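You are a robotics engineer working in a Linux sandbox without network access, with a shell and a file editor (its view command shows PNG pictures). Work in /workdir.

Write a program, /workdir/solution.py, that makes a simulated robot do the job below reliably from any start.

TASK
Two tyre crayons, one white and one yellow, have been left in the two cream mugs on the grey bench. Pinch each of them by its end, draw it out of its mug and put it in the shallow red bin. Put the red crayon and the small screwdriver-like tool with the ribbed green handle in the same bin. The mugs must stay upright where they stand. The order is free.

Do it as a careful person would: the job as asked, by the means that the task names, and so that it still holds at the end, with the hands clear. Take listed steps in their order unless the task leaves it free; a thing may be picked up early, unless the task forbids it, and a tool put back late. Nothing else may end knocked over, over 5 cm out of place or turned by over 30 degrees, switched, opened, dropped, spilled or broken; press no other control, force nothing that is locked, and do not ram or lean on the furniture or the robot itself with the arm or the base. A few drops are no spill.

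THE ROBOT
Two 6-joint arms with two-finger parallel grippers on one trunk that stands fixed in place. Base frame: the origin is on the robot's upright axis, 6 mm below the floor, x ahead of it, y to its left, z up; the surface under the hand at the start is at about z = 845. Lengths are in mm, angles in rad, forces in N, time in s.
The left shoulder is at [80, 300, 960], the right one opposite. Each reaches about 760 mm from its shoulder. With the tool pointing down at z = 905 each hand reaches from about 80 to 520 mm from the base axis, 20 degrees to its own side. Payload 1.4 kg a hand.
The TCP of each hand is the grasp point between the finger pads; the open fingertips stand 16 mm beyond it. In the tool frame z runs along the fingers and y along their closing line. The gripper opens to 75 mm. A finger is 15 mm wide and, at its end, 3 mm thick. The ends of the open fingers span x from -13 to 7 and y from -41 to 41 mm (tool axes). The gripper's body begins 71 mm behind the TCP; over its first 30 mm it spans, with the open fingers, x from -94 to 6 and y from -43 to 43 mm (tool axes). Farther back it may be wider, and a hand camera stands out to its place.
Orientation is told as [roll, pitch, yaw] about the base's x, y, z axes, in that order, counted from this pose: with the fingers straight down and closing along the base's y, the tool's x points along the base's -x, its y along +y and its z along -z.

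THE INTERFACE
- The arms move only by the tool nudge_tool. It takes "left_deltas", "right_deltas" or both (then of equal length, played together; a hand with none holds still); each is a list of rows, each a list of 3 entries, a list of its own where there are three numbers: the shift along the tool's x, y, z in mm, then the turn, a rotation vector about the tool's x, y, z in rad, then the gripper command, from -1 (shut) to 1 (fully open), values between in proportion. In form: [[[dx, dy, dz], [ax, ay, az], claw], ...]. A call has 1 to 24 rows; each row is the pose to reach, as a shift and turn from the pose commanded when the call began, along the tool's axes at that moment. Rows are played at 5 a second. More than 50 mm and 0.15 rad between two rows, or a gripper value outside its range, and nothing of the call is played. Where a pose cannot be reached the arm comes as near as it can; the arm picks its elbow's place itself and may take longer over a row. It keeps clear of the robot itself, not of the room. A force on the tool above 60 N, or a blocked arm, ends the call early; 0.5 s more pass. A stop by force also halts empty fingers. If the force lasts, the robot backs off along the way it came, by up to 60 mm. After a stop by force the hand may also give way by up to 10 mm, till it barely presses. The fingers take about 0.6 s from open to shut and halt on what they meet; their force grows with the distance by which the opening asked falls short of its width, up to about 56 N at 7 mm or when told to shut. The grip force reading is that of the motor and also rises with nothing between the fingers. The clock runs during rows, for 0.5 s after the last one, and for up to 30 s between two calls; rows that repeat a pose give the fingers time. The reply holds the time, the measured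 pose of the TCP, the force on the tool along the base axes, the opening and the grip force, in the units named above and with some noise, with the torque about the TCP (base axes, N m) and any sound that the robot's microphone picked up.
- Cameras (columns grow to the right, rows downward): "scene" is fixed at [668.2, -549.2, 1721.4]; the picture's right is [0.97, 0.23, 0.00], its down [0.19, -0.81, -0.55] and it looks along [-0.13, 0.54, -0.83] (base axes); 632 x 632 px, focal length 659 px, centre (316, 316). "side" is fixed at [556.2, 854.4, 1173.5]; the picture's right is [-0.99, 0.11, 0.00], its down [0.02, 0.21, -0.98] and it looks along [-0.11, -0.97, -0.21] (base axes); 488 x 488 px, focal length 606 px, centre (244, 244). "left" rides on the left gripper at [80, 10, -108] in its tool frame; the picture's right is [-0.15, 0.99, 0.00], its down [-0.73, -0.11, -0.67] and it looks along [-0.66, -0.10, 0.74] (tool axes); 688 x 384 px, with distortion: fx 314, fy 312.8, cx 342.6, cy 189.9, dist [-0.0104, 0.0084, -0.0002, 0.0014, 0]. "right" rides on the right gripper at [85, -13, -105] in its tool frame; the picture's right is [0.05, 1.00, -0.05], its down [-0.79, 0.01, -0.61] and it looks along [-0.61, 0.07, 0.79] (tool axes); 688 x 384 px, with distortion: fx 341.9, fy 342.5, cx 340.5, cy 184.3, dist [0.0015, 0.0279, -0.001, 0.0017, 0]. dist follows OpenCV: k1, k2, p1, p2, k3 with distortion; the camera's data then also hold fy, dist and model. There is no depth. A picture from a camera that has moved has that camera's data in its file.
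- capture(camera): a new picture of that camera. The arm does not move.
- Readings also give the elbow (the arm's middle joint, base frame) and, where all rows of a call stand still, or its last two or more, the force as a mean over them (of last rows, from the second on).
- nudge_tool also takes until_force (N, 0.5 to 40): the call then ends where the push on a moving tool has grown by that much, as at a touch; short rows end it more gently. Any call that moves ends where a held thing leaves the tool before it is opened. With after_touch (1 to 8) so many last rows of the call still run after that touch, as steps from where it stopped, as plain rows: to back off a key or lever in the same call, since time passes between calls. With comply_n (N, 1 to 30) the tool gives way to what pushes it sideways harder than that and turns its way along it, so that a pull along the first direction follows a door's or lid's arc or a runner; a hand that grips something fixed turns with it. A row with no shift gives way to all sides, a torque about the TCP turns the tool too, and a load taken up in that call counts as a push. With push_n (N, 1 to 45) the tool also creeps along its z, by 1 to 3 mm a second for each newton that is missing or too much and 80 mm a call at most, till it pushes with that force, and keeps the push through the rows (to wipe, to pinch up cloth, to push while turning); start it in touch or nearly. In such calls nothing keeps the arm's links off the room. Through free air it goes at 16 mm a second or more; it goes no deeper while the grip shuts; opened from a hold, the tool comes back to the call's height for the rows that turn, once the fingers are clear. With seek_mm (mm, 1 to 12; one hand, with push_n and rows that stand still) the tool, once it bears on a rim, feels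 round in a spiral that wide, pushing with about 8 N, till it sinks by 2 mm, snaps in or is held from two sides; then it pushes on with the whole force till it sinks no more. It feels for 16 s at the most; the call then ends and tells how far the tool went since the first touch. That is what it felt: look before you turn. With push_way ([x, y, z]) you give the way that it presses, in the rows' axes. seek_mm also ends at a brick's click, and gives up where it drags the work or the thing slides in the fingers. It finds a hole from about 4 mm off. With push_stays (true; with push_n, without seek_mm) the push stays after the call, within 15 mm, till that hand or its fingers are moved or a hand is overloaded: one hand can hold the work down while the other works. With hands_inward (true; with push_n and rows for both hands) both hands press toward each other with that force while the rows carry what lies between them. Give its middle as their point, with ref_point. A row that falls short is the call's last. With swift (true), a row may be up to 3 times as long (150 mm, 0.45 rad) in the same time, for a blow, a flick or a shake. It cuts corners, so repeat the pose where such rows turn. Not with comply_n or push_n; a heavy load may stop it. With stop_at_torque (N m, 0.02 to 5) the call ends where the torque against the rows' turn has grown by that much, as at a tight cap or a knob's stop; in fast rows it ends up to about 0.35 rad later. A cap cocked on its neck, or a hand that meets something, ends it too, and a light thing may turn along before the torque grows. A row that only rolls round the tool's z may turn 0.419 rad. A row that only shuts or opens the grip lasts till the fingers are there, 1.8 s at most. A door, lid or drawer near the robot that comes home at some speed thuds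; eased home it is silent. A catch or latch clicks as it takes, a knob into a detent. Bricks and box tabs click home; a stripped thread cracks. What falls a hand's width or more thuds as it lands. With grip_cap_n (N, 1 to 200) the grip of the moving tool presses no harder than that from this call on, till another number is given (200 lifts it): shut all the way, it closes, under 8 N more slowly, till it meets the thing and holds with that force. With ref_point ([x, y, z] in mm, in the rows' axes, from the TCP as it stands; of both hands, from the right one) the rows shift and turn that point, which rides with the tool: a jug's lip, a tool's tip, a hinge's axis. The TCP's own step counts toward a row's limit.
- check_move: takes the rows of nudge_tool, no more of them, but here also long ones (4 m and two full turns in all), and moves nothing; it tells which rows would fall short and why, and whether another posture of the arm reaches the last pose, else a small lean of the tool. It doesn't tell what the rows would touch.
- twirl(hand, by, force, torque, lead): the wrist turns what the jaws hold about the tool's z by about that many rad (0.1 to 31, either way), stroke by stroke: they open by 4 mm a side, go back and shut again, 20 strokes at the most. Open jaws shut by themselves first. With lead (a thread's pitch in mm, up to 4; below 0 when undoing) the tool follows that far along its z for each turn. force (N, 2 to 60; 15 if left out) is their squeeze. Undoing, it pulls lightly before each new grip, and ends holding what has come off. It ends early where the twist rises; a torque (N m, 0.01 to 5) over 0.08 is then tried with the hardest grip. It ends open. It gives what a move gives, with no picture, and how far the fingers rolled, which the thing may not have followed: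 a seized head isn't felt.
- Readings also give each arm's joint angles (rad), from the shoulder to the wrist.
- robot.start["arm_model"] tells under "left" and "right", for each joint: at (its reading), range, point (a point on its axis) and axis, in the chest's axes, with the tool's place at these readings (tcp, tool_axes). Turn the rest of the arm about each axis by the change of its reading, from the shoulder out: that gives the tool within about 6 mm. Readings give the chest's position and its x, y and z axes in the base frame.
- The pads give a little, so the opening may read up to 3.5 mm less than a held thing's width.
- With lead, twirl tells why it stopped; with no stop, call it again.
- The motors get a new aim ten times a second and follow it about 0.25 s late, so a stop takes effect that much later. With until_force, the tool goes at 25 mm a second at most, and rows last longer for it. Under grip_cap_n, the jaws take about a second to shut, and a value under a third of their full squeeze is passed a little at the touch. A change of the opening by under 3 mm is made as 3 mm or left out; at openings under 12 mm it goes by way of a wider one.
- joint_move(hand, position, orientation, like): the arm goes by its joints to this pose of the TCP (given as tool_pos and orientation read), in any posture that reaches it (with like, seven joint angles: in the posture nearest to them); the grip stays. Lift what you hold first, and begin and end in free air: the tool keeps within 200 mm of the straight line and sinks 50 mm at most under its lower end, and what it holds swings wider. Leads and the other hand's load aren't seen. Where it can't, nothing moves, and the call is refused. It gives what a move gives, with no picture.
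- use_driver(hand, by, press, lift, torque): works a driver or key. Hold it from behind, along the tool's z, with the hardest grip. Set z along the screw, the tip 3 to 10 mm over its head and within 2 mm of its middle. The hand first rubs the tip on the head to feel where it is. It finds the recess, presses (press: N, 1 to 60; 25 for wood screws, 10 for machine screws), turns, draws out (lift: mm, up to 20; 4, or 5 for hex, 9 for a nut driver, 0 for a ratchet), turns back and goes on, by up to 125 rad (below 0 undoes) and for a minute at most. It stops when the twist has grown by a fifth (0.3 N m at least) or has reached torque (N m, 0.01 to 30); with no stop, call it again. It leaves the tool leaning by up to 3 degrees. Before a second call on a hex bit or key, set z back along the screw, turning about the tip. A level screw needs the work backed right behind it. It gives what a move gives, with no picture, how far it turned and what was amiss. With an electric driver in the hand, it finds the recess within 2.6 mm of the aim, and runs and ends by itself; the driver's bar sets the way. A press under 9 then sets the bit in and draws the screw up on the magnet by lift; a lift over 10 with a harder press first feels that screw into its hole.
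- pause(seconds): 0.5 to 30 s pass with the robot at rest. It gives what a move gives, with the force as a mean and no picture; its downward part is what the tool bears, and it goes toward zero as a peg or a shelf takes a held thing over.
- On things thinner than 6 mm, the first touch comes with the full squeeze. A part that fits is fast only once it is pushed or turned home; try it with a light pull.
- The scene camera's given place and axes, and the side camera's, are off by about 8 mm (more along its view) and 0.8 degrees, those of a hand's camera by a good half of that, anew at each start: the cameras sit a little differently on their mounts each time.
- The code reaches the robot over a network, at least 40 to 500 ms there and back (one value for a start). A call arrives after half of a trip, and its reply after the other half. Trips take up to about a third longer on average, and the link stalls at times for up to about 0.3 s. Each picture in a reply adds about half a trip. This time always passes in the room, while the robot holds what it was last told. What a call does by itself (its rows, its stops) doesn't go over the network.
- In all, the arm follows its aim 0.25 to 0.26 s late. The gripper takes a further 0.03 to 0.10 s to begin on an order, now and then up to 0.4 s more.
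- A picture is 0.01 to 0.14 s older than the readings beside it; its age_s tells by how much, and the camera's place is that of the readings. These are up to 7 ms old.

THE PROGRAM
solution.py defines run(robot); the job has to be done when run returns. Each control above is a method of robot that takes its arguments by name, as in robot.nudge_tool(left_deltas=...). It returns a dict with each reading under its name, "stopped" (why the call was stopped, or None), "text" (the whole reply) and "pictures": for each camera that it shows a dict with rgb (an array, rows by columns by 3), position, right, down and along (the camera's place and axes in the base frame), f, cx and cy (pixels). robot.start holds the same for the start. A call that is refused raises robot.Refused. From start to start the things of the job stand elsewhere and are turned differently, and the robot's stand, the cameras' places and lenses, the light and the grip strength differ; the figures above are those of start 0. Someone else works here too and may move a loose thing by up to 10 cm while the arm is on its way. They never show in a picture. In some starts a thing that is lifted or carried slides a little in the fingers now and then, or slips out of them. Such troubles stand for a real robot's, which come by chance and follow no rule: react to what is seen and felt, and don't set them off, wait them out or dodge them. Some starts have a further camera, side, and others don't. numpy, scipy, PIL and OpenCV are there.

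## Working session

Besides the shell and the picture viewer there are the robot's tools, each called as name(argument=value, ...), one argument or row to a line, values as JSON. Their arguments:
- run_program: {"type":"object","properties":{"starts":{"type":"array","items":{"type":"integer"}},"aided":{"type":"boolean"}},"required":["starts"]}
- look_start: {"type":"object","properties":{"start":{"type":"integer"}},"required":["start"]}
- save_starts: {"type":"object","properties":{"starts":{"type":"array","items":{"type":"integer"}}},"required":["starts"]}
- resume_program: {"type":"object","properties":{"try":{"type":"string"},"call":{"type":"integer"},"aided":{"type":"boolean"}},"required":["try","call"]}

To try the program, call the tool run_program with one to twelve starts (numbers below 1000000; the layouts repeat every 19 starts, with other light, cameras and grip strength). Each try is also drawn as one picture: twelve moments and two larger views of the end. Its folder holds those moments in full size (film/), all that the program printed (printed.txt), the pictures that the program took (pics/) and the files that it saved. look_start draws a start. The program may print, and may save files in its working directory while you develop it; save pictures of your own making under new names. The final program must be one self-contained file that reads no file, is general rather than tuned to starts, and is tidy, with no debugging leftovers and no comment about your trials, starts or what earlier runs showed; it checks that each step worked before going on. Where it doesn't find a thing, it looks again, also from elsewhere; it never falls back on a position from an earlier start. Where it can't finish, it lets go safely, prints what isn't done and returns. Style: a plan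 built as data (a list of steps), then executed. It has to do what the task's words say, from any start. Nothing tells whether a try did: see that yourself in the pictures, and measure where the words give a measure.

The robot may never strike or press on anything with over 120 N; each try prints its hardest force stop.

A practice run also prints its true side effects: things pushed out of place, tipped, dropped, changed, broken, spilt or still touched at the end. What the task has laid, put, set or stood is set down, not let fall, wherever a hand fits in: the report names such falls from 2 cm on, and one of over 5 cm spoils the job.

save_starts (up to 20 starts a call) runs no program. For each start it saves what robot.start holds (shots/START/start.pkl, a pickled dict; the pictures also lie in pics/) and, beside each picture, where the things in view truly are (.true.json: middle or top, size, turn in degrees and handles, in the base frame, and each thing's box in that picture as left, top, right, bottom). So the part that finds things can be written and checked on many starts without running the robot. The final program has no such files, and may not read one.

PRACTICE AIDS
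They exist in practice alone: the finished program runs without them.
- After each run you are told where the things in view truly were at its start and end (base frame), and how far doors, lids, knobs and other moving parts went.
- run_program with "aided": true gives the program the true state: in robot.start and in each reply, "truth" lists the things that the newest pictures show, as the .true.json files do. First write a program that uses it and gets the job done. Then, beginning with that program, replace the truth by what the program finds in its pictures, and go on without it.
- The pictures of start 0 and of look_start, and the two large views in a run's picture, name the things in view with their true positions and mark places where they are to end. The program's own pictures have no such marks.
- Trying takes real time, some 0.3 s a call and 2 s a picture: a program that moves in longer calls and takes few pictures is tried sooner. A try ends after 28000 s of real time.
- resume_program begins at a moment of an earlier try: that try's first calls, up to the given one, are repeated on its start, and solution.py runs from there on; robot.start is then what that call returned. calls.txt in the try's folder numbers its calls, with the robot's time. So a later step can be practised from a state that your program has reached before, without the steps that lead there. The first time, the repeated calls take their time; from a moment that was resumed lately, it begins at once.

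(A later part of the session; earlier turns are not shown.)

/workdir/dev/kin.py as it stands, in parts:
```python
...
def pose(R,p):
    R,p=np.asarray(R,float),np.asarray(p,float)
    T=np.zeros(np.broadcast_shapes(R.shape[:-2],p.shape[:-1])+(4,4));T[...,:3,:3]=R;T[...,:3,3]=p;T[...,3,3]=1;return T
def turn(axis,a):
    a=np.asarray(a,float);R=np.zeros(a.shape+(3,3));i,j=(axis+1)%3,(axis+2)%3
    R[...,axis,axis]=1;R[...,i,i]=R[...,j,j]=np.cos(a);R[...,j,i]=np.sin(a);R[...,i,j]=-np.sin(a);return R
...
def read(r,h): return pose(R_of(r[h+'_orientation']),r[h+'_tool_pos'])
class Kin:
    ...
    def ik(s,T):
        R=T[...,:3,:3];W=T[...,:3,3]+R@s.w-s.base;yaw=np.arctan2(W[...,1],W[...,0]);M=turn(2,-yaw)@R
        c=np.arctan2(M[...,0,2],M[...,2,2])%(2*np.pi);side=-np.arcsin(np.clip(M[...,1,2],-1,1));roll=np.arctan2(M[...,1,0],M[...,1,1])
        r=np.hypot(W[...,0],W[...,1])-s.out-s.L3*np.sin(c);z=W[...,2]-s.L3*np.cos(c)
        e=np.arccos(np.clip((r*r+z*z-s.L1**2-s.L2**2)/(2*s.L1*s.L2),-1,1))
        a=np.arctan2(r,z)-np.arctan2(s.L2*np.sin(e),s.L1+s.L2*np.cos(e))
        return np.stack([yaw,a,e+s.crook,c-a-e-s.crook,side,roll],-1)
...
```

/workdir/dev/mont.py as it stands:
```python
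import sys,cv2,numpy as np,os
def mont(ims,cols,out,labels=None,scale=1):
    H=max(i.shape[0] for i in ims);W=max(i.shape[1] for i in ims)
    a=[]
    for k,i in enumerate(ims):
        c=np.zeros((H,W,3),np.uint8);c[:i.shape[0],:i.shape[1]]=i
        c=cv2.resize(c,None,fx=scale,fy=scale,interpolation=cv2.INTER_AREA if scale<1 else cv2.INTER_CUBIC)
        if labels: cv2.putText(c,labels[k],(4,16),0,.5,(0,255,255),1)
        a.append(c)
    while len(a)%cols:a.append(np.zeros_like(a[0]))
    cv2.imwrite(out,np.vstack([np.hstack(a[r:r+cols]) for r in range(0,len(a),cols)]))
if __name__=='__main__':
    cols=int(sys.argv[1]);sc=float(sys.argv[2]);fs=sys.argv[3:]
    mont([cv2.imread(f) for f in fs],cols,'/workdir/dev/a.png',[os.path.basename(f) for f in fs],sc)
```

View /workdir/dev/a.png

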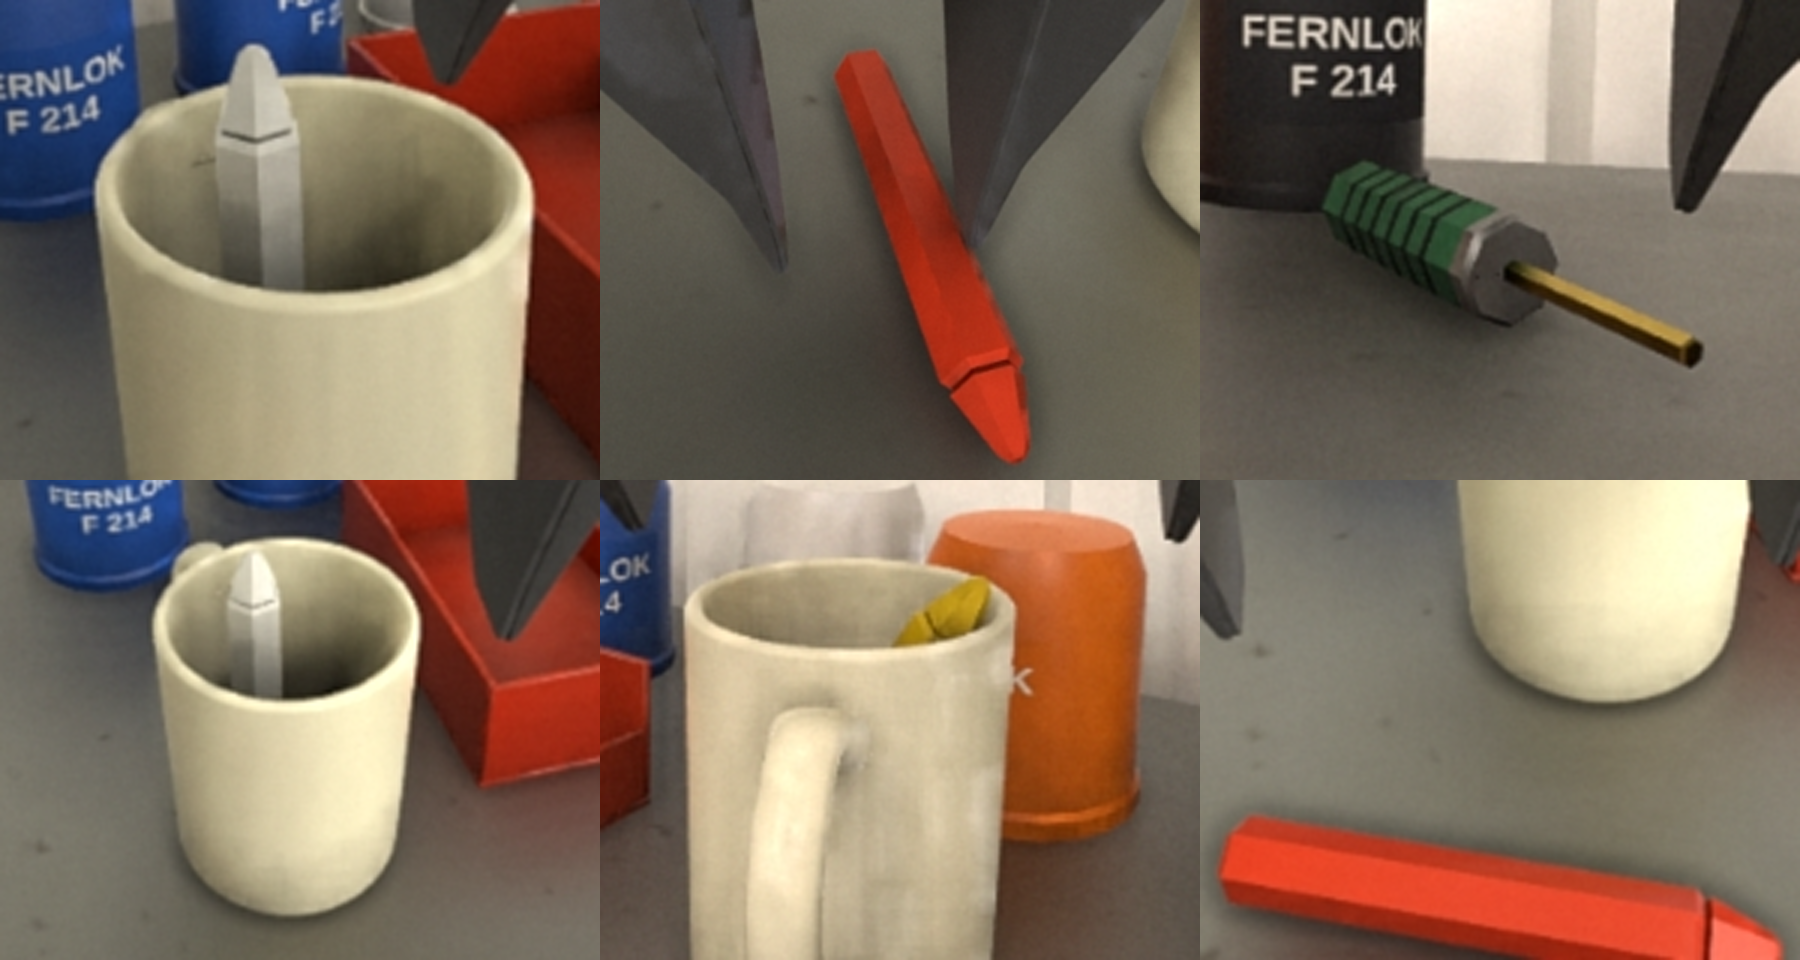

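```bash
cd /workdir && cat > dev/off.py <<'EOF'
import sys; sys.path.insert(0,'/workdir/dev')
from kin import *
from mont import mont
import cv2
from scipy.optimize import least_squares
np.set_printoptions(precision=2,suppress=True,linewidth=190)
def lathe(rings,n,axis,ph=0):
    a=np.arange(n)*2*np.pi/n+ph
    P=np.concatenate([np.c_[r*np.cos(a),r*np.sin(a),np.full(n,h)] for r,h in rings])
    return P if axis==2 else P[:,[2,0,1]]
def box(x0,x1,y0,y1,z0,z1): return np.array([[x,y,z] for x in(x0,x1) for y in(y0,y1) for z in(z0,z1)],float)
SH=dict(mr0=34,mz1=9,mr1=38.5,mr=39,mrt=38,mri=35,low=.6,wall=2.5,cone=42.5,ctip=2.2,cr=8.2,hend=10,hr=10.7)
def parts(kind,S,size=None):
    if kind=='mug': return [lathe([(S['mr0'],0),(S['mr1'],S['mz1']),(S['mr'],93),(S['mrt'],95)],48,2)]
    if kind=='crayon': return [lathe([(S['cr'],-57.5),(S['cr'],S['cone']),(S['ctip'],57.5)],16,0)]
    if kind=='driver': return [lathe([(S['hr'],-60),(S['hr'],S['hend'])],16,0),lathe([(1.7,10),(1.7,60)],8,0)]
    if kind=='bin':
        a,b,h=size[0]/2,size[1]/2,size[2];w=S['wall'];l=h*S['low']
        return [box(-a,a,-b,b,0,l),box(-a,a,b-w,b,0,h),box(-a,-a+w,-b,b,0,h),box(a-w,a,-b,b,0,h)]
class Pic:
    def __init__(s,p):
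        s.K=np.array([[p['f'],0,p['cx']],[0,p.get('fy',p['f']),p['cy']],[0,0,1]])
        s.rgb=p['rgb']
        if 'dist' in p: s.rgb=cv2.undistort(s.rgb,s.K,np.array(p['dist'],float))
        R=np.c_[p['right'],p['down'],p['along']];u,_,v=np.linalg.svd(R)
        s.T=pose(u@v,p['position'])
        g=np.log(cv2.GaussianBlur(s.rgb.astype(np.float32),(0,0),.7)+25)
        s.F=np.dstack([g.mean(2),1.5*(g[...,0]-g[...,1]),1.5*((g[...,0]+g[...,1])/2-g[...,2])])
        s.lin=cv2.GaussianBlur(s.rgb.astype(np.float32),(0,0),.7)
        s.h,s.w=s.rgb.shape[:2];s.hide=np.zeros((s.h,s.w),np.uint8)
    def px(s,P): 
        return P[...,:2]/np.maximum(P[...,2:],5)*[s.K[0,0],s.K[1,1]]+s.K[:2,2]
def ap(T,P): return P@T[:3,:3].T+T[:3,3]
def small(e): return pose(Rot.from_rotvec(e[3:6]).as_matrix(),e[:3])
def samp(im,uv): 
    uv=np.asarray(uv,np.float32);return cv2.remap(im,uv[...,0],uv[...,1],cv2.INTER_LINEAR,borderMode=cv2.BORDER_REPLICATE)
def outline(pic,Tc,objs,S,step=5):
    """objs: (kind,T,size). returns per obj (i,j,t,uv,n)"""
    Ti=np.linalg.inv(Tc);hide=pic.hide.copy();out={}
    for k in np.argsort([np.linalg.norm((Ti@o[1])[:3,3]) for o in objs]):
        kind,T,size=objs[k];ps=parts(kind,S,size);V=ap(Ti@T,np.concatenate(ps))
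        if V[:,2].min()<20: continue
        U=pic.px(V);o=0;rows=[];own=np.zeros_like(hide)
        for p in ps:
            H=cv2.convexHull(U[o:o+len(p)].astype(np.float32),returnPoints=False)[:,0]+o;o+=len(p)
            cv2.fillConvexPoly(own,np.round(U[H]*8).astype(np.int32),1,shift=3)
            J=np.roll(H,-1);L=np.linalg.norm(U[J]-U[H],axis=1);c=np.r_[0,np.cumsum(L)];s=np.arange(step/2,c[-1],step)
            e=np.searchsorted(c,s)-1;rows.append(np.c_[H[e],J[e],(s-c[e])/L[e]])
        r=np.concatenate(rows);i,j,t=r[:,0].astype(int),r[:,1].astype(int),r[:,2:]
        t=t/V[j,2:]/(t/V[j,2:]+(1-t)/V[i,2:])
        uv=pic.px(V[i]*(1-t)+V[j]*t);d=U[j]-U[i];n=np.c_[d[:,1],-d[:,0]]/np.linalg.norm(d,axis=1)[:,None]
        ok=(uv>4).all(1)&(uv<[pic.w-5,pic.h-5]).all(1)
        if len(uv): ok&=(samp(own,(uv+2.5*n)[None])[0]==0)&(samp(hide,uv[None])[0]==0)
        out[k]=(i[ok],j[ok],t[ok],uv[ok],n[ok]);hide|=cv2.dilate(own,np.ones((5,5),np.uint8))
    return {k:v for k,v in out.items() if len(v[0])>3}
def search(pic,uv,n,L):
    s=np.arange(-L-1,L+1.01,.5);tn=np.c_[-n[:,1],n[:,0]]
    P=uv[:,None]+s[None,:,None]*n[:,None]
    F=sum(samp(pic.F,P+k*tn[:,None]) for k in(-1.5,0,1.5))/3
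    g=np.linalg.norm(F[:,2:]-F[:,:-2],axis=2);ss=s[1:-1]
    pk=(g>=np.roll(g,1,1))&(g>=np.roll(g,-1,1));pk[:,[0,-1]]=False
    sc=pk*np.minimum(g,.15)*np.exp(-.5*(ss/(.7*L))**2);b=sc.argmax(1);r=np.arange(len(b))
    F=sum(samp(pic.lin,P+k*tn[:,None]) for k in(-1.5,0,1.5))/3
    g2=np.linalg.norm(F[:,2:]-F[:,:-2],axis=2)**2*(np.abs(ss[None]-ss[b][:,None])<=1.6)
    return (g2*ss).sum(1)/(g2.sum(1)+1e-9),g[r,b]*pk[r,b]>.03
def coarse(pic,uv,n,R=50):
    gx=cv2.Sobel(cv2.GaussianBlur(pic.F,(0,0),2),-1,1,0)/8;gy=cv2.Sobel(cv2.GaussianBlur(pic.F,(0,0),2),-1,0,1)/8
    sh=np.stack(np.meshgrid(np.arange(-R,R+1,2),np.arange(-R,R+1,2)),-1).reshape(-1,2)
    P=uv[None]+sh[:,None];g=np.linalg.norm(samp(gx,P)*n[:,:1]+samp(gy,P)*n[:,1:],axis=2)-np.linalg.norm(samp(gx,P)*n[:,1:]-samp(gy,P)*n[:,:1],axis=2)
    return sh[np.clip(g,0,.08).mean(1).argmax()]
def objs_of(truth):
    o=[]
    for t in truth:
        R=turn(2,np.radians(t.get('yaw',0)));c=np.array(t['centre'],float)
        if t['name']=='mug': c=c-R[:,0]*19;c[2]=t['foot_top_z'][0];o.append(('mug',pose(R,c),None))
        if t['name']=='parts bin': c[2]=t['foot_top_z'][0];o.append(('bin',pose(R,c),t['size']))
        if t['name']=='valve core driver': o.append(('driver',pose(R,c),None))
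        if t['name']=='tyre crayon' and t['foot_top_z'][1]-t['foot_top_z'][0]<30: o.append(('crayon',pose(R,c),None))
    return o
def hand_mask(pic,C,w):
    Ci=np.linalg.inv(C)
    for sg in(1,-1):
        for P in (np.array([[10,w/2-3,19],[10,w/2+7,19],[-14,w/2-3,19],[-14,w/2+7,19],[12,w/2+33,-45],[12,w/2-3,-45],[-75,w/2-3,-40]]),box(-75,14,0,w/2+33,-75,-40),box(-75,14,0,55,-75,-55)):
            cv2.fillConvexPoly(pic.hide,cv2.convexHull(pic.px(ap(Ci,P*[1,sg,1])).astype(np.int32)),1)
    pic.hide=cv2.dilate(pic.hide,np.ones((15,15),np.uint8))
def resid(pic,Tc,objs,S,M):
    Ti=np.linalg.inv(Tc);r=[]
    for k,(i,j,t,uv,n) in M.items():
        V=np.concatenate(parts(objs[k][0],S,objs[k][2]))
        r.append(((pic.px(ap(Ti@objs[k][1],V[i]*(1-t)+V[j]*t))-uv)*n).sum(1))
    return np.concatenate(r)
def measure(pic,Tc,objs,S,L):
    M={}
    for k,(i,j,t,uv,n) in outline(pic,Tc,objs,S).items():
        d,ok=search(pic,uv,n,L);M[k]=(i[ok],j[ok],t[ok],(uv+d[:,None]*n)[ok],n[ok])
    return M
def fitcam(pic,objs,S,e=None):
    Ls=(3,2)
    if e is None:
        O=outline(pic,pic.T,objs,S);sh=coarse(pic,np.concatenate([v[3] for v in O.values()]),np.concatenate([v[4] for v in O.values()]))
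        e=np.array([0,0,0,sh[1]/pic.K[0,0],-sh[0]/pic.K[0,0],0]);Ls=(14,12,10,8,6,4,3,2)
    for L in Ls:
        M=measure(pic,pic.T@small(e),objs,S,L)
        e=least_squares(lambda e:np.r_[resid(pic,pic.T@small(e),objs,S,M),e/[15,15,15,.1,.1,.1]],e,loss='cauchy',f_scale=L/4,x_scale=[1,1,1,.003,.003,.003]).x
    return e,M,resid(pic,pic.T@small(e),objs,S,M)
def draw(pic,Tc,objs,S,k=1):
    im=cv2.resize(pic.rgb[...,::-1],None,fx=k,fy=k,interpolation=cv2.INTER_CUBIC)
    for v in outline(pic,Tc,objs,S,3).values():
        for u in v[3]: cv2.circle(im,tuple(np.round((u+.5)*k-.5).astype(int)),1 if k>1 else 0,(0,255,0),-1)
    return im
def load(run):
    L=pickle.load(open(f'/workdir/runs/{run}/log.pkl','rb'));st=L[0][2];out=[];last=st
    for k,a,r in L:
        if k=='go': last=r
        if k=='cap' and a in('left','right'):
            pic=Pic(r['pictures'][a]);pic.hand=a;pic.tool=read(last,a);pic.C=np.linalg.inv(pic.tool)@pic.T;pic.width=last[a+'_gripper_width']
            hand_mask(pic,pic.C,pic.width);pic.objs=objs_of(r['truth']);pic.q=Kin(st,a).ik(pic.tool);out.append(pic)
    return st,out
if __name__=='__main__':
    res={}
    for run in sys.argv[1:]:
        st,pics=load(run);ims=[]
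        for pic in pics:
            e,M,r=fitcam(pic,pic.objs,SH);pic.e=e
            E=pic.T@small(e)@np.linalg.inv(pic.C)
            A=turn(2,pic.q[0])
            print(pic.hand[0],pic.q,'dp',A.T@(E[:3,3]-pic.tool[:3,3]),'dr',A.T@np.degrees(Rot.from_matrix(E[:3,:3]@pic.tool[:3,:3].T).as_rotvec()),len(r),round(np.median(np.abs(r)),2))
            ims.append(draw(pic,pic.T@small(e),pic.objs,SH))
        pickle.dump([p.e for p in pics],open(f'/workdir/dev/{run}.e','wb'))
    mont(ims[::3][:9],3,'/workdir/dev/a.png')
EOF
time python3 dev/off.py 003_start13
```

```text
l [-0.3   0.49  1.13  1.24  0.58 -1.16] dp [ 3.55  8.92 -7.5 ] dr [-0.49  2.08  2.08] 134 0.22
l [-0.36  0.07  1.53  0.9   0.27 -0.87] dp [ 1.88  1.27 -5.72] dr [1.05 1.04 2.21] 161 0.39
l [-0.13  0.14  1.39  1.36  0.42 -0.78] dp [ 1.73  0.5  -4.56] dr [1.26 0.99 1.62] 145 0.36
l [-0.41 -0.09  1.69  1.12  0.09 -0.52] dp [ 6.31  1.61 -0.47] dr [0.67 2.61 2.51] 147 0.44
l [-0.14  0.19  1.39  1.35  0.67 -0.43] dp [ 4.12 -2.4  -0.08] dr [1.24 2.33 1.73] 152 0.4
l [-0.62  0.4   1.11  1.21  0.23 -0.34] dp [ 8.35  4.29 -4.9 ] dr [0.46 3.26 1.98] 147 0.3
l [-0.4  -0.16  1.7   1.02  0.05  0.05] dp [ 1.95 -0.74 -7.84] dr [-0.26  1.44  1.57] 197 0.27
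l [-0.49  0.12  1.35  1.24 -0.19  0.07] dp [ 1.71  2.65 -8.32] dr [0.   0.87 1.69] 194 0.3
l [-0.32 -0.12  1.78  0.87 -0.09  0.31] dp [ 2.83 -1.77 -9.71] dr [-0.61  1.23  1.41] 198 0.35
l [-0.76  0.35  0.97  1.44 -0.07  0.33] dp [-1.17  0.75 -5.86] dr [0.16 1.71 2.34] 134 0.5
l [-0.17  0.17  1.38  1.04  0.19  0.34] dp [-0.25 -3.08 -7.68] dr [-0.46  1.81  1.66] 271 0.44
l [-0.52  0.19  1.34  1.28  0.28  0.51] dp [ 1.41  1.42 -3.77] dr [0.2  2.85 2.21] 121 0.3
l [-0.77  0.25  1.22  1.27 -0.18  0.81] dp [ -9.55   1.89 -10.65] dr [-0.37  0.24  2.36] 138 0.38
l [-0.1   0.02  1.63  1.    0.49  1.66] dp [ -3.69   0.08 -12.62] dr [-0.76  3.61  1.64] 189 0.32
r [ 0.7   0.04  1.68  0.95  0.29 -1.39] dp [-13.16  -4.3    2.9 ] dr [-2.61 -1.93 -3.68] 165 0.44
r [ 0.21  0.26  1.11  1.44 -0.29 -1.39] dp [-3.66 -8.06  0.05] dr [-2.49  2.04 -3.11] 146 0.31
r [ 0.42  0.03  1.61  1.04 -0.16 -1.19] dp [-15.28 -15.24   2.22] dr [-1.12  0.29 -3.38] 151 0.31
r [-0.04 -0.06  1.59  0.9  -0.34 -0.93] dp [-8.05 -6.25 -5.23] dr [-0.95  2.11 -3.54] 166 0.32
r [-0.2   0.55  0.85  1.32 -0.59 -0.74] dp [-6.63 -1.55 -6.43] dr [-2.31  2.99 -2.61] 167 0.22
r [ 0.43  0.26  1.19  1.19  0.14 -0.61] dp [-3.58 -1.56  5.04] dr [-1.64  2.18 -3.68] 108 0.32
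r [-0.09  0.26  1.07  1.34 -0.22 -0.54] dp [-9.48 -3.34 -0.85] dr [-1.85  1.77 -3.18] 189 0.36
r [ 0.33  0.16  1.48  1.07 -0.43 -0.39] dp [-7.69 -7.93 -0.44] dr [-2.36  2.51 -3.03] 160 0.21
r [ 0.61 -0.09  1.73  0.99  0.36 -0.23] dp [-8.65  1.28  2.74] dr [-1.86  0.14 -3.66] 109 0.27
r [ 0.19  0.07  1.29  1.29 -0.22 -0.11] dp [-9.33 -2.88 -0.41] dr [-1.8   1.61 -3.01] 180 0.33
r [ 0.16 -0.09  1.78  0.96 -0.39 -0.03] dp [-9.1  -2.61 -0.69] dr [-2.13  2.12 -2.98] 216 0.48
r [ 0.37  0.13  1.33  1.29 -0.4   0.11] dp [-7.48 -5.43  1.75] dr [-2.28  2.45 -2.87] 174 0.46
r [ 0.89 -0.    1.55  1.17  0.47  1.02] dp [-2.98  5.47  2.39] dr [-2.14 -0.15 -2.93] 232 0.45
r [ 0.23  0.52  1.04  1.3  -0.5   1.15] dp [-3.91 -2.88  5.91] dr [-0.85  2.67 -1.76] 151 0.33
real	0m6.364s
user	0m6.074s
sys	0m0.618s
```

View /workdir/dev/a.png

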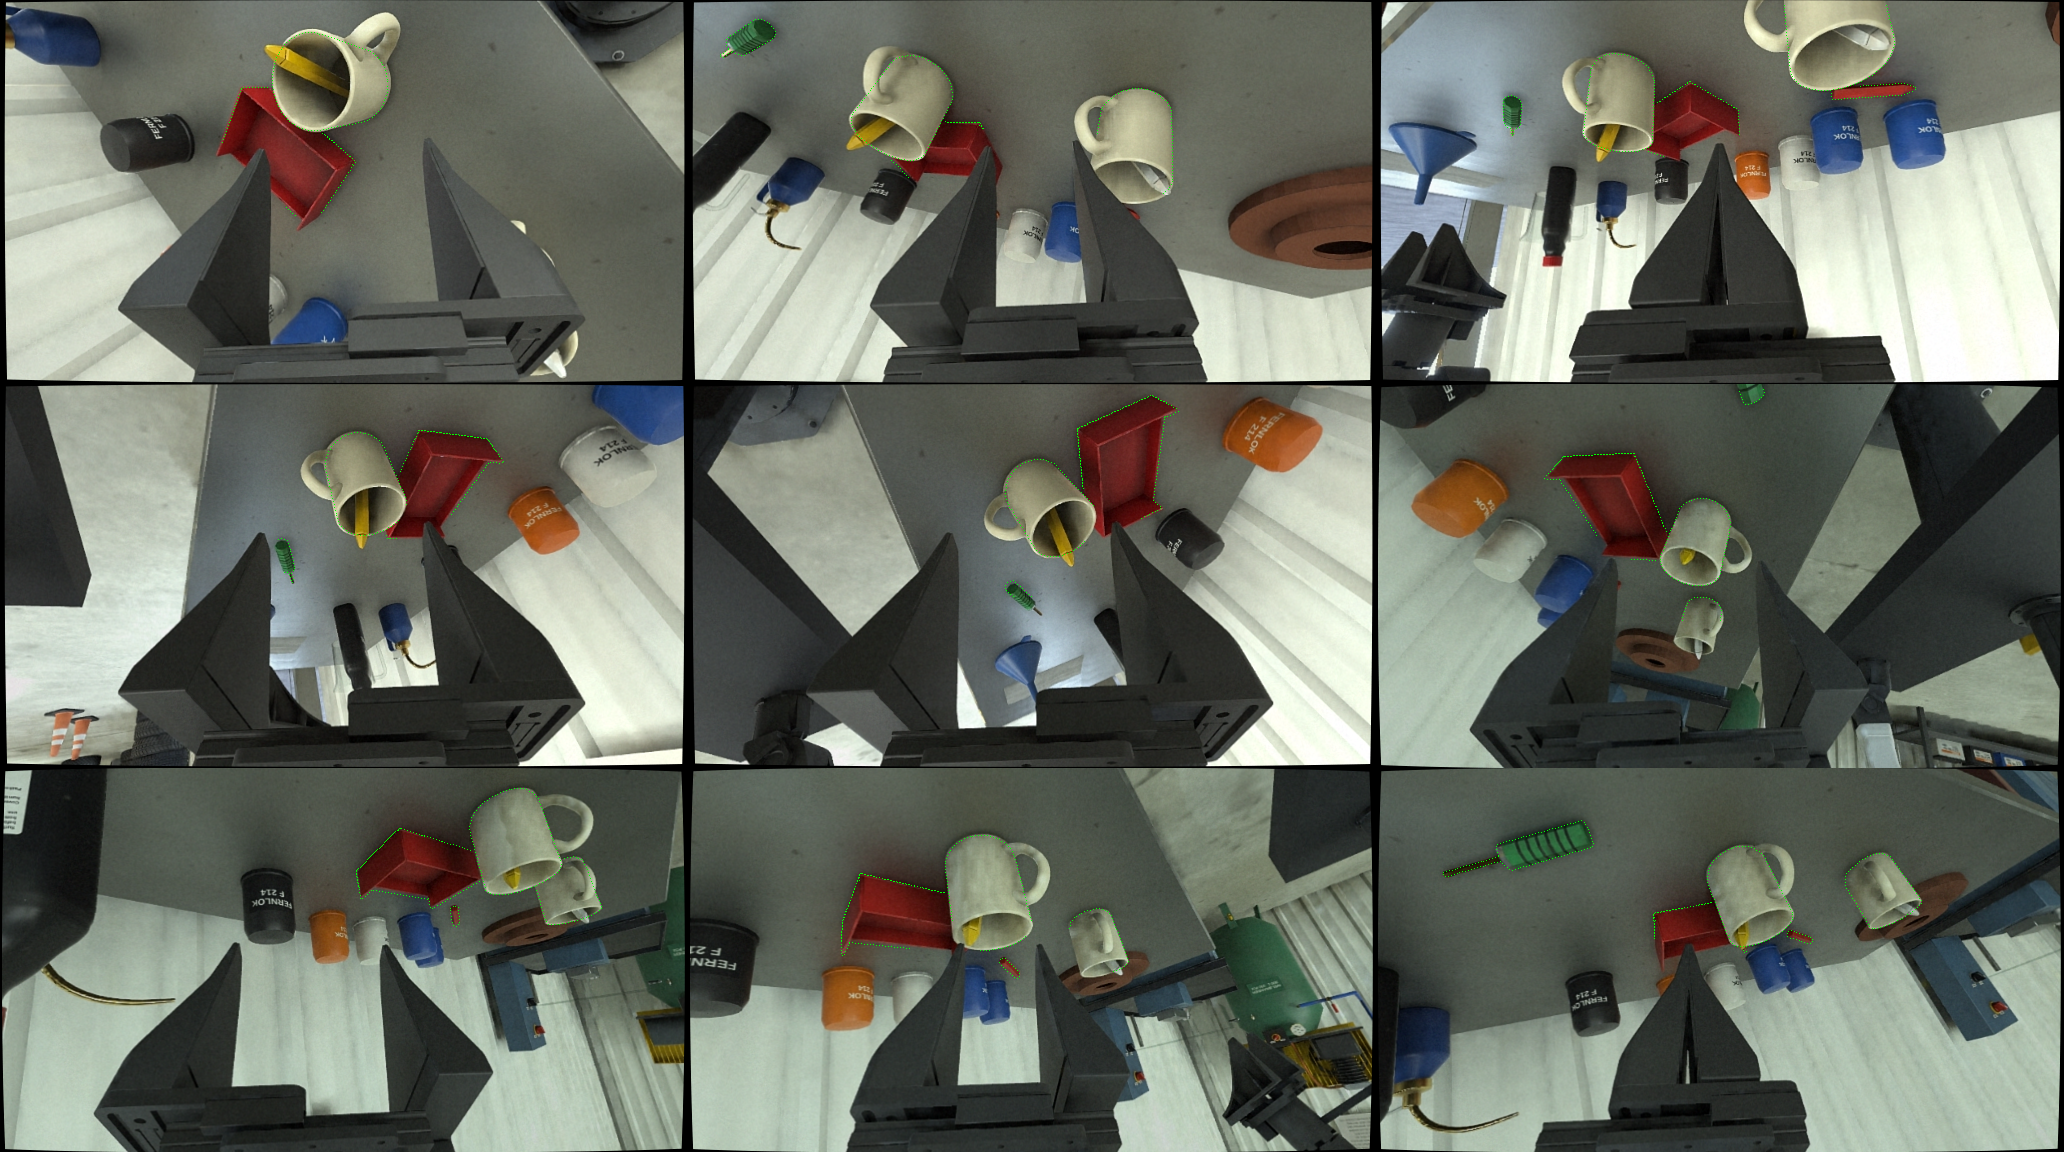

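```bash
cd /workdir && python3 dev/off.py 003_start4 003_start7 >/dev/null; cat > dev/bund.py <<'EOF'
from off import *
from scipy.sparse import lil_matrix
for run in sys.argv[1:]:
    st,pics=load(run);es=pickle.load(open(f'/workdir/dev/{run}.e','rb'))
    base=max((p.objs for p in pics[3:]),key=len);S=dict(SH);keys=[k for k in S if k not in('mri','wall')]
    no=len(base);ns=len(keys)
    def unpack(x):
        S=dict(SH);S.update({k:SH[k]+x[i] for i,k in enumerate(keys)})
        o=[(k,T@small(np.r_[x[ns+3+4*i:ns+6+4*i],0,0,x[ns+6+4*i]/57]),None if sz is None else np.array(sz)+x[ns:ns+3]) for i,(k,T,sz) in enumerate(base)]
        return S,o,x[ns+3+4*no:].reshape(-1,6)*[1,1,1,.003,.003,.003]
    x=np.r_[np.zeros(ns+3+4*no),(np.array(es)/[1,1,1,.003,.003,.003]).ravel()];ng=ns+3+4*no
    for it in range(4):
        S,o,E=unpack(x);Ms=[measure(p,p.T@small(e),o,S,3 if it<2 else 2) for p,e in zip(pics,E)]
        def f(x):
            S,o,E=unpack(x);return np.concatenate([resid(p,p.T@small(e),o,S,M) for p,e,M in zip(pics,E,Ms)]+[x[:ns]*.3,x[ns:ng]*1.5])
        r=f(x);n=len(r);J=np.zeros((n,len(x)));lens=np.cumsum([0]+[sum(len(v[0]) for v in M.values()) for M in Ms])
        for g in range(ng): d=np.zeros_like(x);d[g]=1e-3;J[:,g]=(f(x+d)-r)/1e-3
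        for g in range(6):
            d=np.zeros_like(x);d[ng+g::6]=1e-3;c=(f(x+d)-r)/1e-3
            for k in range(len(pics)): J[lens[k]:lens[k+1],ng+6*k+g]=c[lens[k]:lens[k+1]]
        for _ in range(5):
            r=f(x);w=1/(1+(r/.5)**2);w[lens[-1]:]=1;H=J.T@(J*w[:,None]);x=x-np.linalg.solve(H+1e-4*np.eye(len(x)),J.T@(w*r))
    S,o,E=unpack(x);print(run,'med',np.median(np.abs(r)),{k:round(float(v),2) for k,v in S.items()},x[ns:ng])
    out=[]
    for h in('left','right'):
        K=Kin(st,h);ps=[(p,e) for p,e in zip(pics,E) if p.hand==h]
        def dq(m): return np.array([K.ik(p.T@small(e)@np.linalg.inv(p.C@small(m)))-p.q for p,e in ps])
        m=least_squares(lambda m:np.r_[((dq(m)-dq(m).mean(0))/[.002,.003,.003,.01,.01,.01]).ravel(),m/[4,4,4,.008,.008,.008]],np.zeros(6),loss='soft_l1').x
        print(h,'mount',m[:3],np.degrees(m[3:]))
        for (p,e),d in zip(ps,dq(m)): print('  ',p.q,np.degrees(d))
        out+=[(h,p.q,p.C,p.T@small(e)) for p,e in ps]
    pickle.dump(out,open(f'/workdir/dev/{run}.cams','wb'))
EOF
cd dev; time python3 bund.py 003_start13 003_start4 003_start7
```

```text
003_start13 med 0.1685093809230741 {'mr0': 35.86, 'mz1': 3.15, 'mr1': 38.12, 'mr': 40.17, 'mrt': 38.49, 'mri': 35.0, 'low': 0.53, 'wall': 2.5, 'cone': 40.09, 'ctip': 1.97, 'cr': 7.96, 'hend': 8.0, 'hr': 10.69} [-0.71 -1.07 -2.46  0.99 -0.14 -0.02  0.24 -0.03 -0.75 -0.41 -0.24  0.83 -0.54 -0.47  0.13 -0.03  0.2   0.42  0.12  1.34 -0.03  0.48  0.05]
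left mount [-3.57 -0.07  2.85] [-0.36 -0.07  0.03]
   [-0.3   0.49  1.13  1.24  0.58 -1.16] [ 0.38  1.51 -1.36  1.77 -1.23 -1.37]
   [-0.36  0.07  1.53  0.9   0.27 -0.87] [ 0.32  1.21 -0.65  1.4  -1.09 -1.52]
   [-0.13  0.14  1.39  1.36  0.42 -0.78] [ 0.02  1.36 -1.22  1.69 -1.1  -1.66]
   [-0.41 -0.09  1.69  1.12  0.09 -0.52] [ 0.27  1.01 -0.39  1.18 -1.33 -1.69]
   [-0.14  0.19  1.39  1.35  0.67 -0.43] [-0.07  1.58 -1.37  1.73 -1.18 -1.69]
   [-0.62  0.4   1.11  1.21  0.23 -0.34] [ 0.39  1.49 -1.41  2.   -1.29 -1.44]
   [-0.4  -0.16  1.7   1.02  0.05  0.05] [-0.04  1.05 -0.43  1.35 -1.05 -1.62]
   [-0.49  0.12  1.35  1.24 -0.19  0.07] [ 0.34  1.2  -0.9   1.56 -1.   -1.61]
   [-0.32 -0.12  1.78  0.87 -0.09  0.31] [ 0.08  1.18 -0.5   1.21 -0.79 -1.55]
   [-0.76  0.35  0.97  1.44 -0.07  0.33] [ 0.32  1.01 -0.44  1.45 -1.33 -1.49]
   [-0.17  0.17  1.38  1.04  0.19  0.34] [-0.04  1.51 -1.36  1.94 -0.93 -1.75]
   [-0.52  0.19  1.34  1.28  0.28  0.51] [ 0.14  1.46 -1.07  1.72 -1.61 -1.77]
   [-0.77  0.25  1.22  1.27 -0.18  0.81] [ 0.23  1.68 -1.56  2.26 -1.43 -1.52]
   [-0.1   0.02  1.63  1.    0.49  1.66] [-0.19  1.52 -1.08  1.76 -1.19 -1.89]
right mount [ 3.5  -0.19 -9.56] [ 0.12 -0.16 -0.21]
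   [ 0.7   0.04  1.68  0.95  0.29 -1.39] [ 1.04  0.22  0.45 -0.1   3.9   3.22]
   [ 0.21  0.26  1.11  1.44 -0.29 -1.39] [ 1.44  0.42 -0.64  0.83  4.07  3.45]
   [ 0.42  0.03  1.61  1.04 -0.16 -1.19] [ 0.95  0.47 -0.53  0.91  3.83  3.16]
   [-0.04 -0.06  1.59  0.9  -0.34 -0.93] [ 1.2   0.16 -0.04  0.76  3.79  3.22]
   [-0.2   0.55  0.85  1.32 -0.59 -0.74] [ 1.01  0.25 -0.05  0.62  3.4   3.11]
   [ 0.43  0.26  1.19  1.19  0.14 -0.61] [1.05 0.31 0.06 0.54 3.66 3.31]
   [-0.09  0.26  1.07  1.34 -0.22 -0.54] [0.89 0.03 0.24 0.57 3.31 3.05]
   [ 0.33  0.16  1.48  1.07 -0.43 -0.39] [ 0.88  0.49 -0.44  0.86  3.86  2.98]
   [ 0.61 -0.09  1.73  0.99  0.36 -0.23] [ 1.04  0.51 -0.31  0.94  3.72  3.29]
   [ 0.19  0.07  1.29  1.29 -0.22 -0.11] [ 1.08 -0.15  0.5   0.36  3.51  3.01]
   [ 0.16 -0.09  1.78  0.96 -0.39 -0.03] [1.07 0.14 0.19 0.44 3.57 3.  ]
   [ 0.37  0.13  1.33  1.29 -0.4   0.11] [ 0.79  0.49 -0.65  1.16  3.65  3.  ]
   [ 0.89 -0.    1.55  1.17  0.47  1.02] [0.89 0.09 0.25 0.59 3.42 2.99]
   [ 0.23  0.52  1.04  1.3  -0.5   1.15] [ 1.11  0.33 -0.42  0.87  3.45  3.13]
003_start4 med 0.193576232503251 {'mr0': 35.77, 'mz1': 3.1, 'mr1': 38.3, 'mr': 40.45, 'mrt': 38.97, 'mri': 35.0, 'low': 0.5, 'wall': 2.5, 'cone': 42.23, 'ctip': 1.2, 'cr': 7.68, 'hend': 8.5, 'hr': 10.65} [-0.82 -1.05 -1.99  0.52 -0.94 -1.07 -0.44 -0.21 -0.24 -0.22 -0.06  0.34  0.41 -0.7  -0.14  0.18  0.26  0.57 -0.04  0.51  0.08  1.42  0.17]
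left mount [ -2.52   3.7  -10.54] [0.11 0.09 0.13]
   [-0.23  0.28  1.49  0.75  0.54 -0.96] [ 0.99 -3.45  4.55 -5.05  1.97 -4.51]
   [-0.36  0.06  1.54  0.89  0.27 -0.87] [ 0.64 -3.52  3.95 -4.47  1.84 -4.66]
   [-0.68  0.16  1.41  1.26 -0.44 -0.83] [ 0.46 -3.37  3.95 -4.15  2.4  -4.95]
   [-0.13  0.15  1.39  1.36  0.42 -0.78] [ 1.24 -4.15  4.85 -4.8   2.35 -4.25]
   [-0.35  0.02  1.73  0.56  0.64 -0.36] [ 0.78 -2.09  1.55 -2.8   2.19 -4.51]
   [-0.27  0.01  1.63  0.86  0.61 -0.33] [ 0.63 -2.91  2.84 -3.74  2.3  -4.61]
   [0.11 0.16 1.38 1.19 0.28 0.24] [ 2.29 -2.65  2.73 -3.44  3.48 -3.2 ]
   [0.09 0.48 0.96 1.25 0.43 0.34] [ 2.09 -3.3   4.34 -4.26  3.08 -3.58]
   [-0.18  0.67  0.74  1.25  0.54  0.77] [ 1.52 -3.93  6.82 -6.11  2.56 -4.27]
   [-0.46  0.45  1.21  0.56  0.13  1.06] [ 0.32 -2.36  3.02 -3.55  1.93 -4.68]
   [-0.35  0.3   1.58  0.42  0.38  1.52] [ 0.09 -2.78  3.14 -3.47  1.66 -4.75]
   [-0.33  0.18  1.39  1.36  0.25  1.61] [-0.11 -3.34  3.74 -4.11  1.86 -5.27]
   [-0.1   0.02  1.63  1.01  0.49  1.67] [ 0.79 -2.96  2.13 -2.47  2.23 -4.29]
   [-0.83  0.79  0.63  1.23 -0.32  1.69] [  0.25  -6.72  14.22 -11.07   1.55  -5.58]
right mount [-0.5  -0.72 -0.42] [-0.64  0.1   0.09]
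   [-0.03 -0.07  1.73  1.22 -0.42 -1.24] [ 1.62 -1.36 -0.33 -0.47  1.19 -0.65]
   [-0.2   0.56  0.83  1.34 -0.59 -0.74] [ 0.73 -0.41 -0.95 -0.32  0.8  -1.74]
   [-0.03  0.35  1.31  1.35 -0.62 -0.58] [ 0.49 -0.74 -0.26 -0.98  0.83 -1.49]
   [ 0.33  0.16  1.48  1.08 -0.44 -0.4 ] [ 1.21 -0.1  -1.38 -0.19  1.33 -0.98]
   [ 0.5   0.04  1.65  0.78  0.45 -0.31] [ 1.44  0.04 -1.45  0.63  1.21 -0.98]
   [ 0.48  0.48  1.02  1.34 -0.57 -0.29] [ 1.19  0.4  -1.48 -0.74  1.   -1.15]
   [ 0.5   0.7   0.74  1.33 -0.4  -0.27] [ 0.65 -0.16 -0.13 -1.4   0.71 -1.48]
   [ 0.43  0.79  0.63  1.38 -0.63 -0.2 ] [ 0.74 -0.36  0.38 -1.79  0.57 -1.63]
   [ 0.13  0.17  1.45  1.04  0.1  -0.06] [ 0.89  0.03 -1.53  0.27  0.59 -1.67]
   [ 0.16 -0.09  1.78  0.97 -0.38 -0.03] [ 1.03 -0.64 -1.15  0.08  1.4  -1.16]
   [ 0.37  0.13  1.32  1.3  -0.4   0.1 ] [ 1.08 -0.27 -0.88 -0.83  1.29 -0.99]
   [-0.02  0.07  1.71  0.8  -0.59  0.13] [ 0.55 -0.77 -0.75  0.05  0.92 -1.9 ]
   [0.51 0.17 1.46 0.97 0.08 0.72] [ 0.88 -0.53 -0.34 -0.58  1.13 -1.34]
   [0.89 0.   1.55 1.15 0.48 1.02] [ 1.01 -0.34 -0.53 -0.32  0.76 -1.23]
003_start7 med 0.22263437643533027 {'mr0': 35.68, 'mz1': 3.85, 'mr1': 38.05, 'mr': 40.21, 'mrt': 39.28, 'mri': 35.0, 'low': 0.52, 'wall': 2.5, 'cone': 38.76, 'ctip': 1.32, 'cr': 8.47, 'hend': 7.58, 'hr': 10.97} [-0.18 -0.6  -1.02  0.47 -0.04  0.12 -0.32 -0.01  0.49 -0.05  0.25  0.01 -0.52 -0.06  0.42  0.03  0.27  0.53 -0.09  0.18  0.07 -0.53  0.15]
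left mount [1.16 8.57 7.5 ] [-0.25  0.13  0.04]
   [-0.29 -0.11  1.7   1.28  0.16 -1.01] [ 0.76 -1.75  4.04 -4.24  1.34 -0.53]
   [-0.68 -0.03  1.49  1.25 -0.13 -0.93] [ 0.96 -1.78  4.32 -4.53  1.74 -0.71]
   [-0.13  0.14  1.39  1.36  0.41 -0.78] [ -1.19  -9.06  14.26 -11.96  -0.41  -2.63]
   [-0.41 -0.09  1.69  1.12  0.09 -0.53] [ 1.47 -0.05  1.62 -2.68  2.62 -0.39]
   [-0.14  0.19  1.39  1.35  0.67 -0.43] [-0.25 -0.4   2.25 -3.22  1.41 -1.39]
   [-0.82  0.4   1.06  1.33  0.16 -0.42] [ 0.16 -1.62  5.09 -5.1   1.4  -0.97]
   [-0.68  0.19  1.39  1.26  0.04 -0.4 ] [ -6.55  15.26 -21.36  16.73  -4.09 -10.51]
   [ 0.21 -0.1   1.77  1.27  0.6  -0.12] [ 0.33 -1.01  3.28 -4.24  1.78 -1.03]
   [-0.51  0.33  1.21  1.36  0.4   0.17] [ 0.   -0.89  3.43 -4.06  1.46 -1.36]
   [-0.14 -0.27  1.77  1.25 -0.01  0.2 ] [ 0.94 -0.59  2.16 -2.99  1.97 -0.52]
   [-0.06 -0.2   1.77  1.12  0.37  0.38] [-0.17 -0.53  2.16 -3.39  1.23 -1.46]
   [-0.09  0.    1.62  1.28  0.46  1.12] [-0.43 -1.62  3.25 -3.98  0.84 -1.93]
   [-0.06  0.17  1.33  1.24  0.17  1.25] [ 0.02 -0.5   2.29 -3.07  1.25 -1.58]
   [-0.35 -0.23  1.72  1.1  -0.16  1.35] [ 0.84 -0.79  1.32 -2.    1.65 -0.63]
right mount [ 0.47 -0.41 -1.07] [ 0.1  -0.15 -0.12]
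   [ 0.49 -0.07  1.66  1.42 -0.02 -1.78] [-11.38   7.95   0.15   1.9   -7.6  -15.39]
   [ 0.12  0.18  1.27  1.24 -0.5  -1.73] [-1.47  5.76 -4.94  7.24 -1.27  0.46]
   [ 0.2   0.26  1.12  1.42 -0.31 -1.39] [-2.01  5.68 -5.47  7.54 -1.25  0.15]
   [ 0.42  0.03  1.61  1.04 -0.16 -1.19] [-3.09  3.99 -1.92  5.26 -1.88 -0.31]
   [ 0.31  0.21  1.24  1.4  -0.5  -1.18] [-2.16  5.24 -4.76  7.87 -1.11 -0.39]
   [-0.1   0.18  1.27  1.22 -0.63 -0.86] [  5.17  16.61 -17.45  12.49  -0.15   0.61]
   [ 0.33  0.15  1.49  1.07 -0.44 -0.39] [-0.07  7.44 -8.27  9.88  1.63  1.55]
   [ 0.48  0.47  1.04  1.33 -0.56 -0.29] [-1.38  4.15 -5.1   8.88 -0.25  0.76]
   [ 0.22  0.15  1.42  1.08 -0.46 -0.29] [ 4.41  2.88 -4.54  6.1   6.77 -0.79]
   [ 0.18  0.15  1.4   1.27 -0.58  0.08] [ 1.14  6.18 -1.82  3.55  1.84 -1.96]
   [ 0.38  0.14  1.33  1.3  -0.41  0.11] [-1.81  4.83 -4.57  7.53 -0.59  0.45]
   [ 0.89 -0.07  1.73  0.8   0.4   0.16] [-3.55  2.08  0.37  3.41 -2.19 -0.97]
   [ 0.54  0.13  1.4   1.31 -0.11  0.87] [-1.86  5.24 -4.96  7.25 -0.45  0.1 ]
   [ 0.46  0.33  1.27  1.1  -0.35  0.92] [-1.07  5.71 -7.49  9.54 -0.19  1.12]
real	0m6.754s
user	0m8.558s
sys	0m0.377s
```

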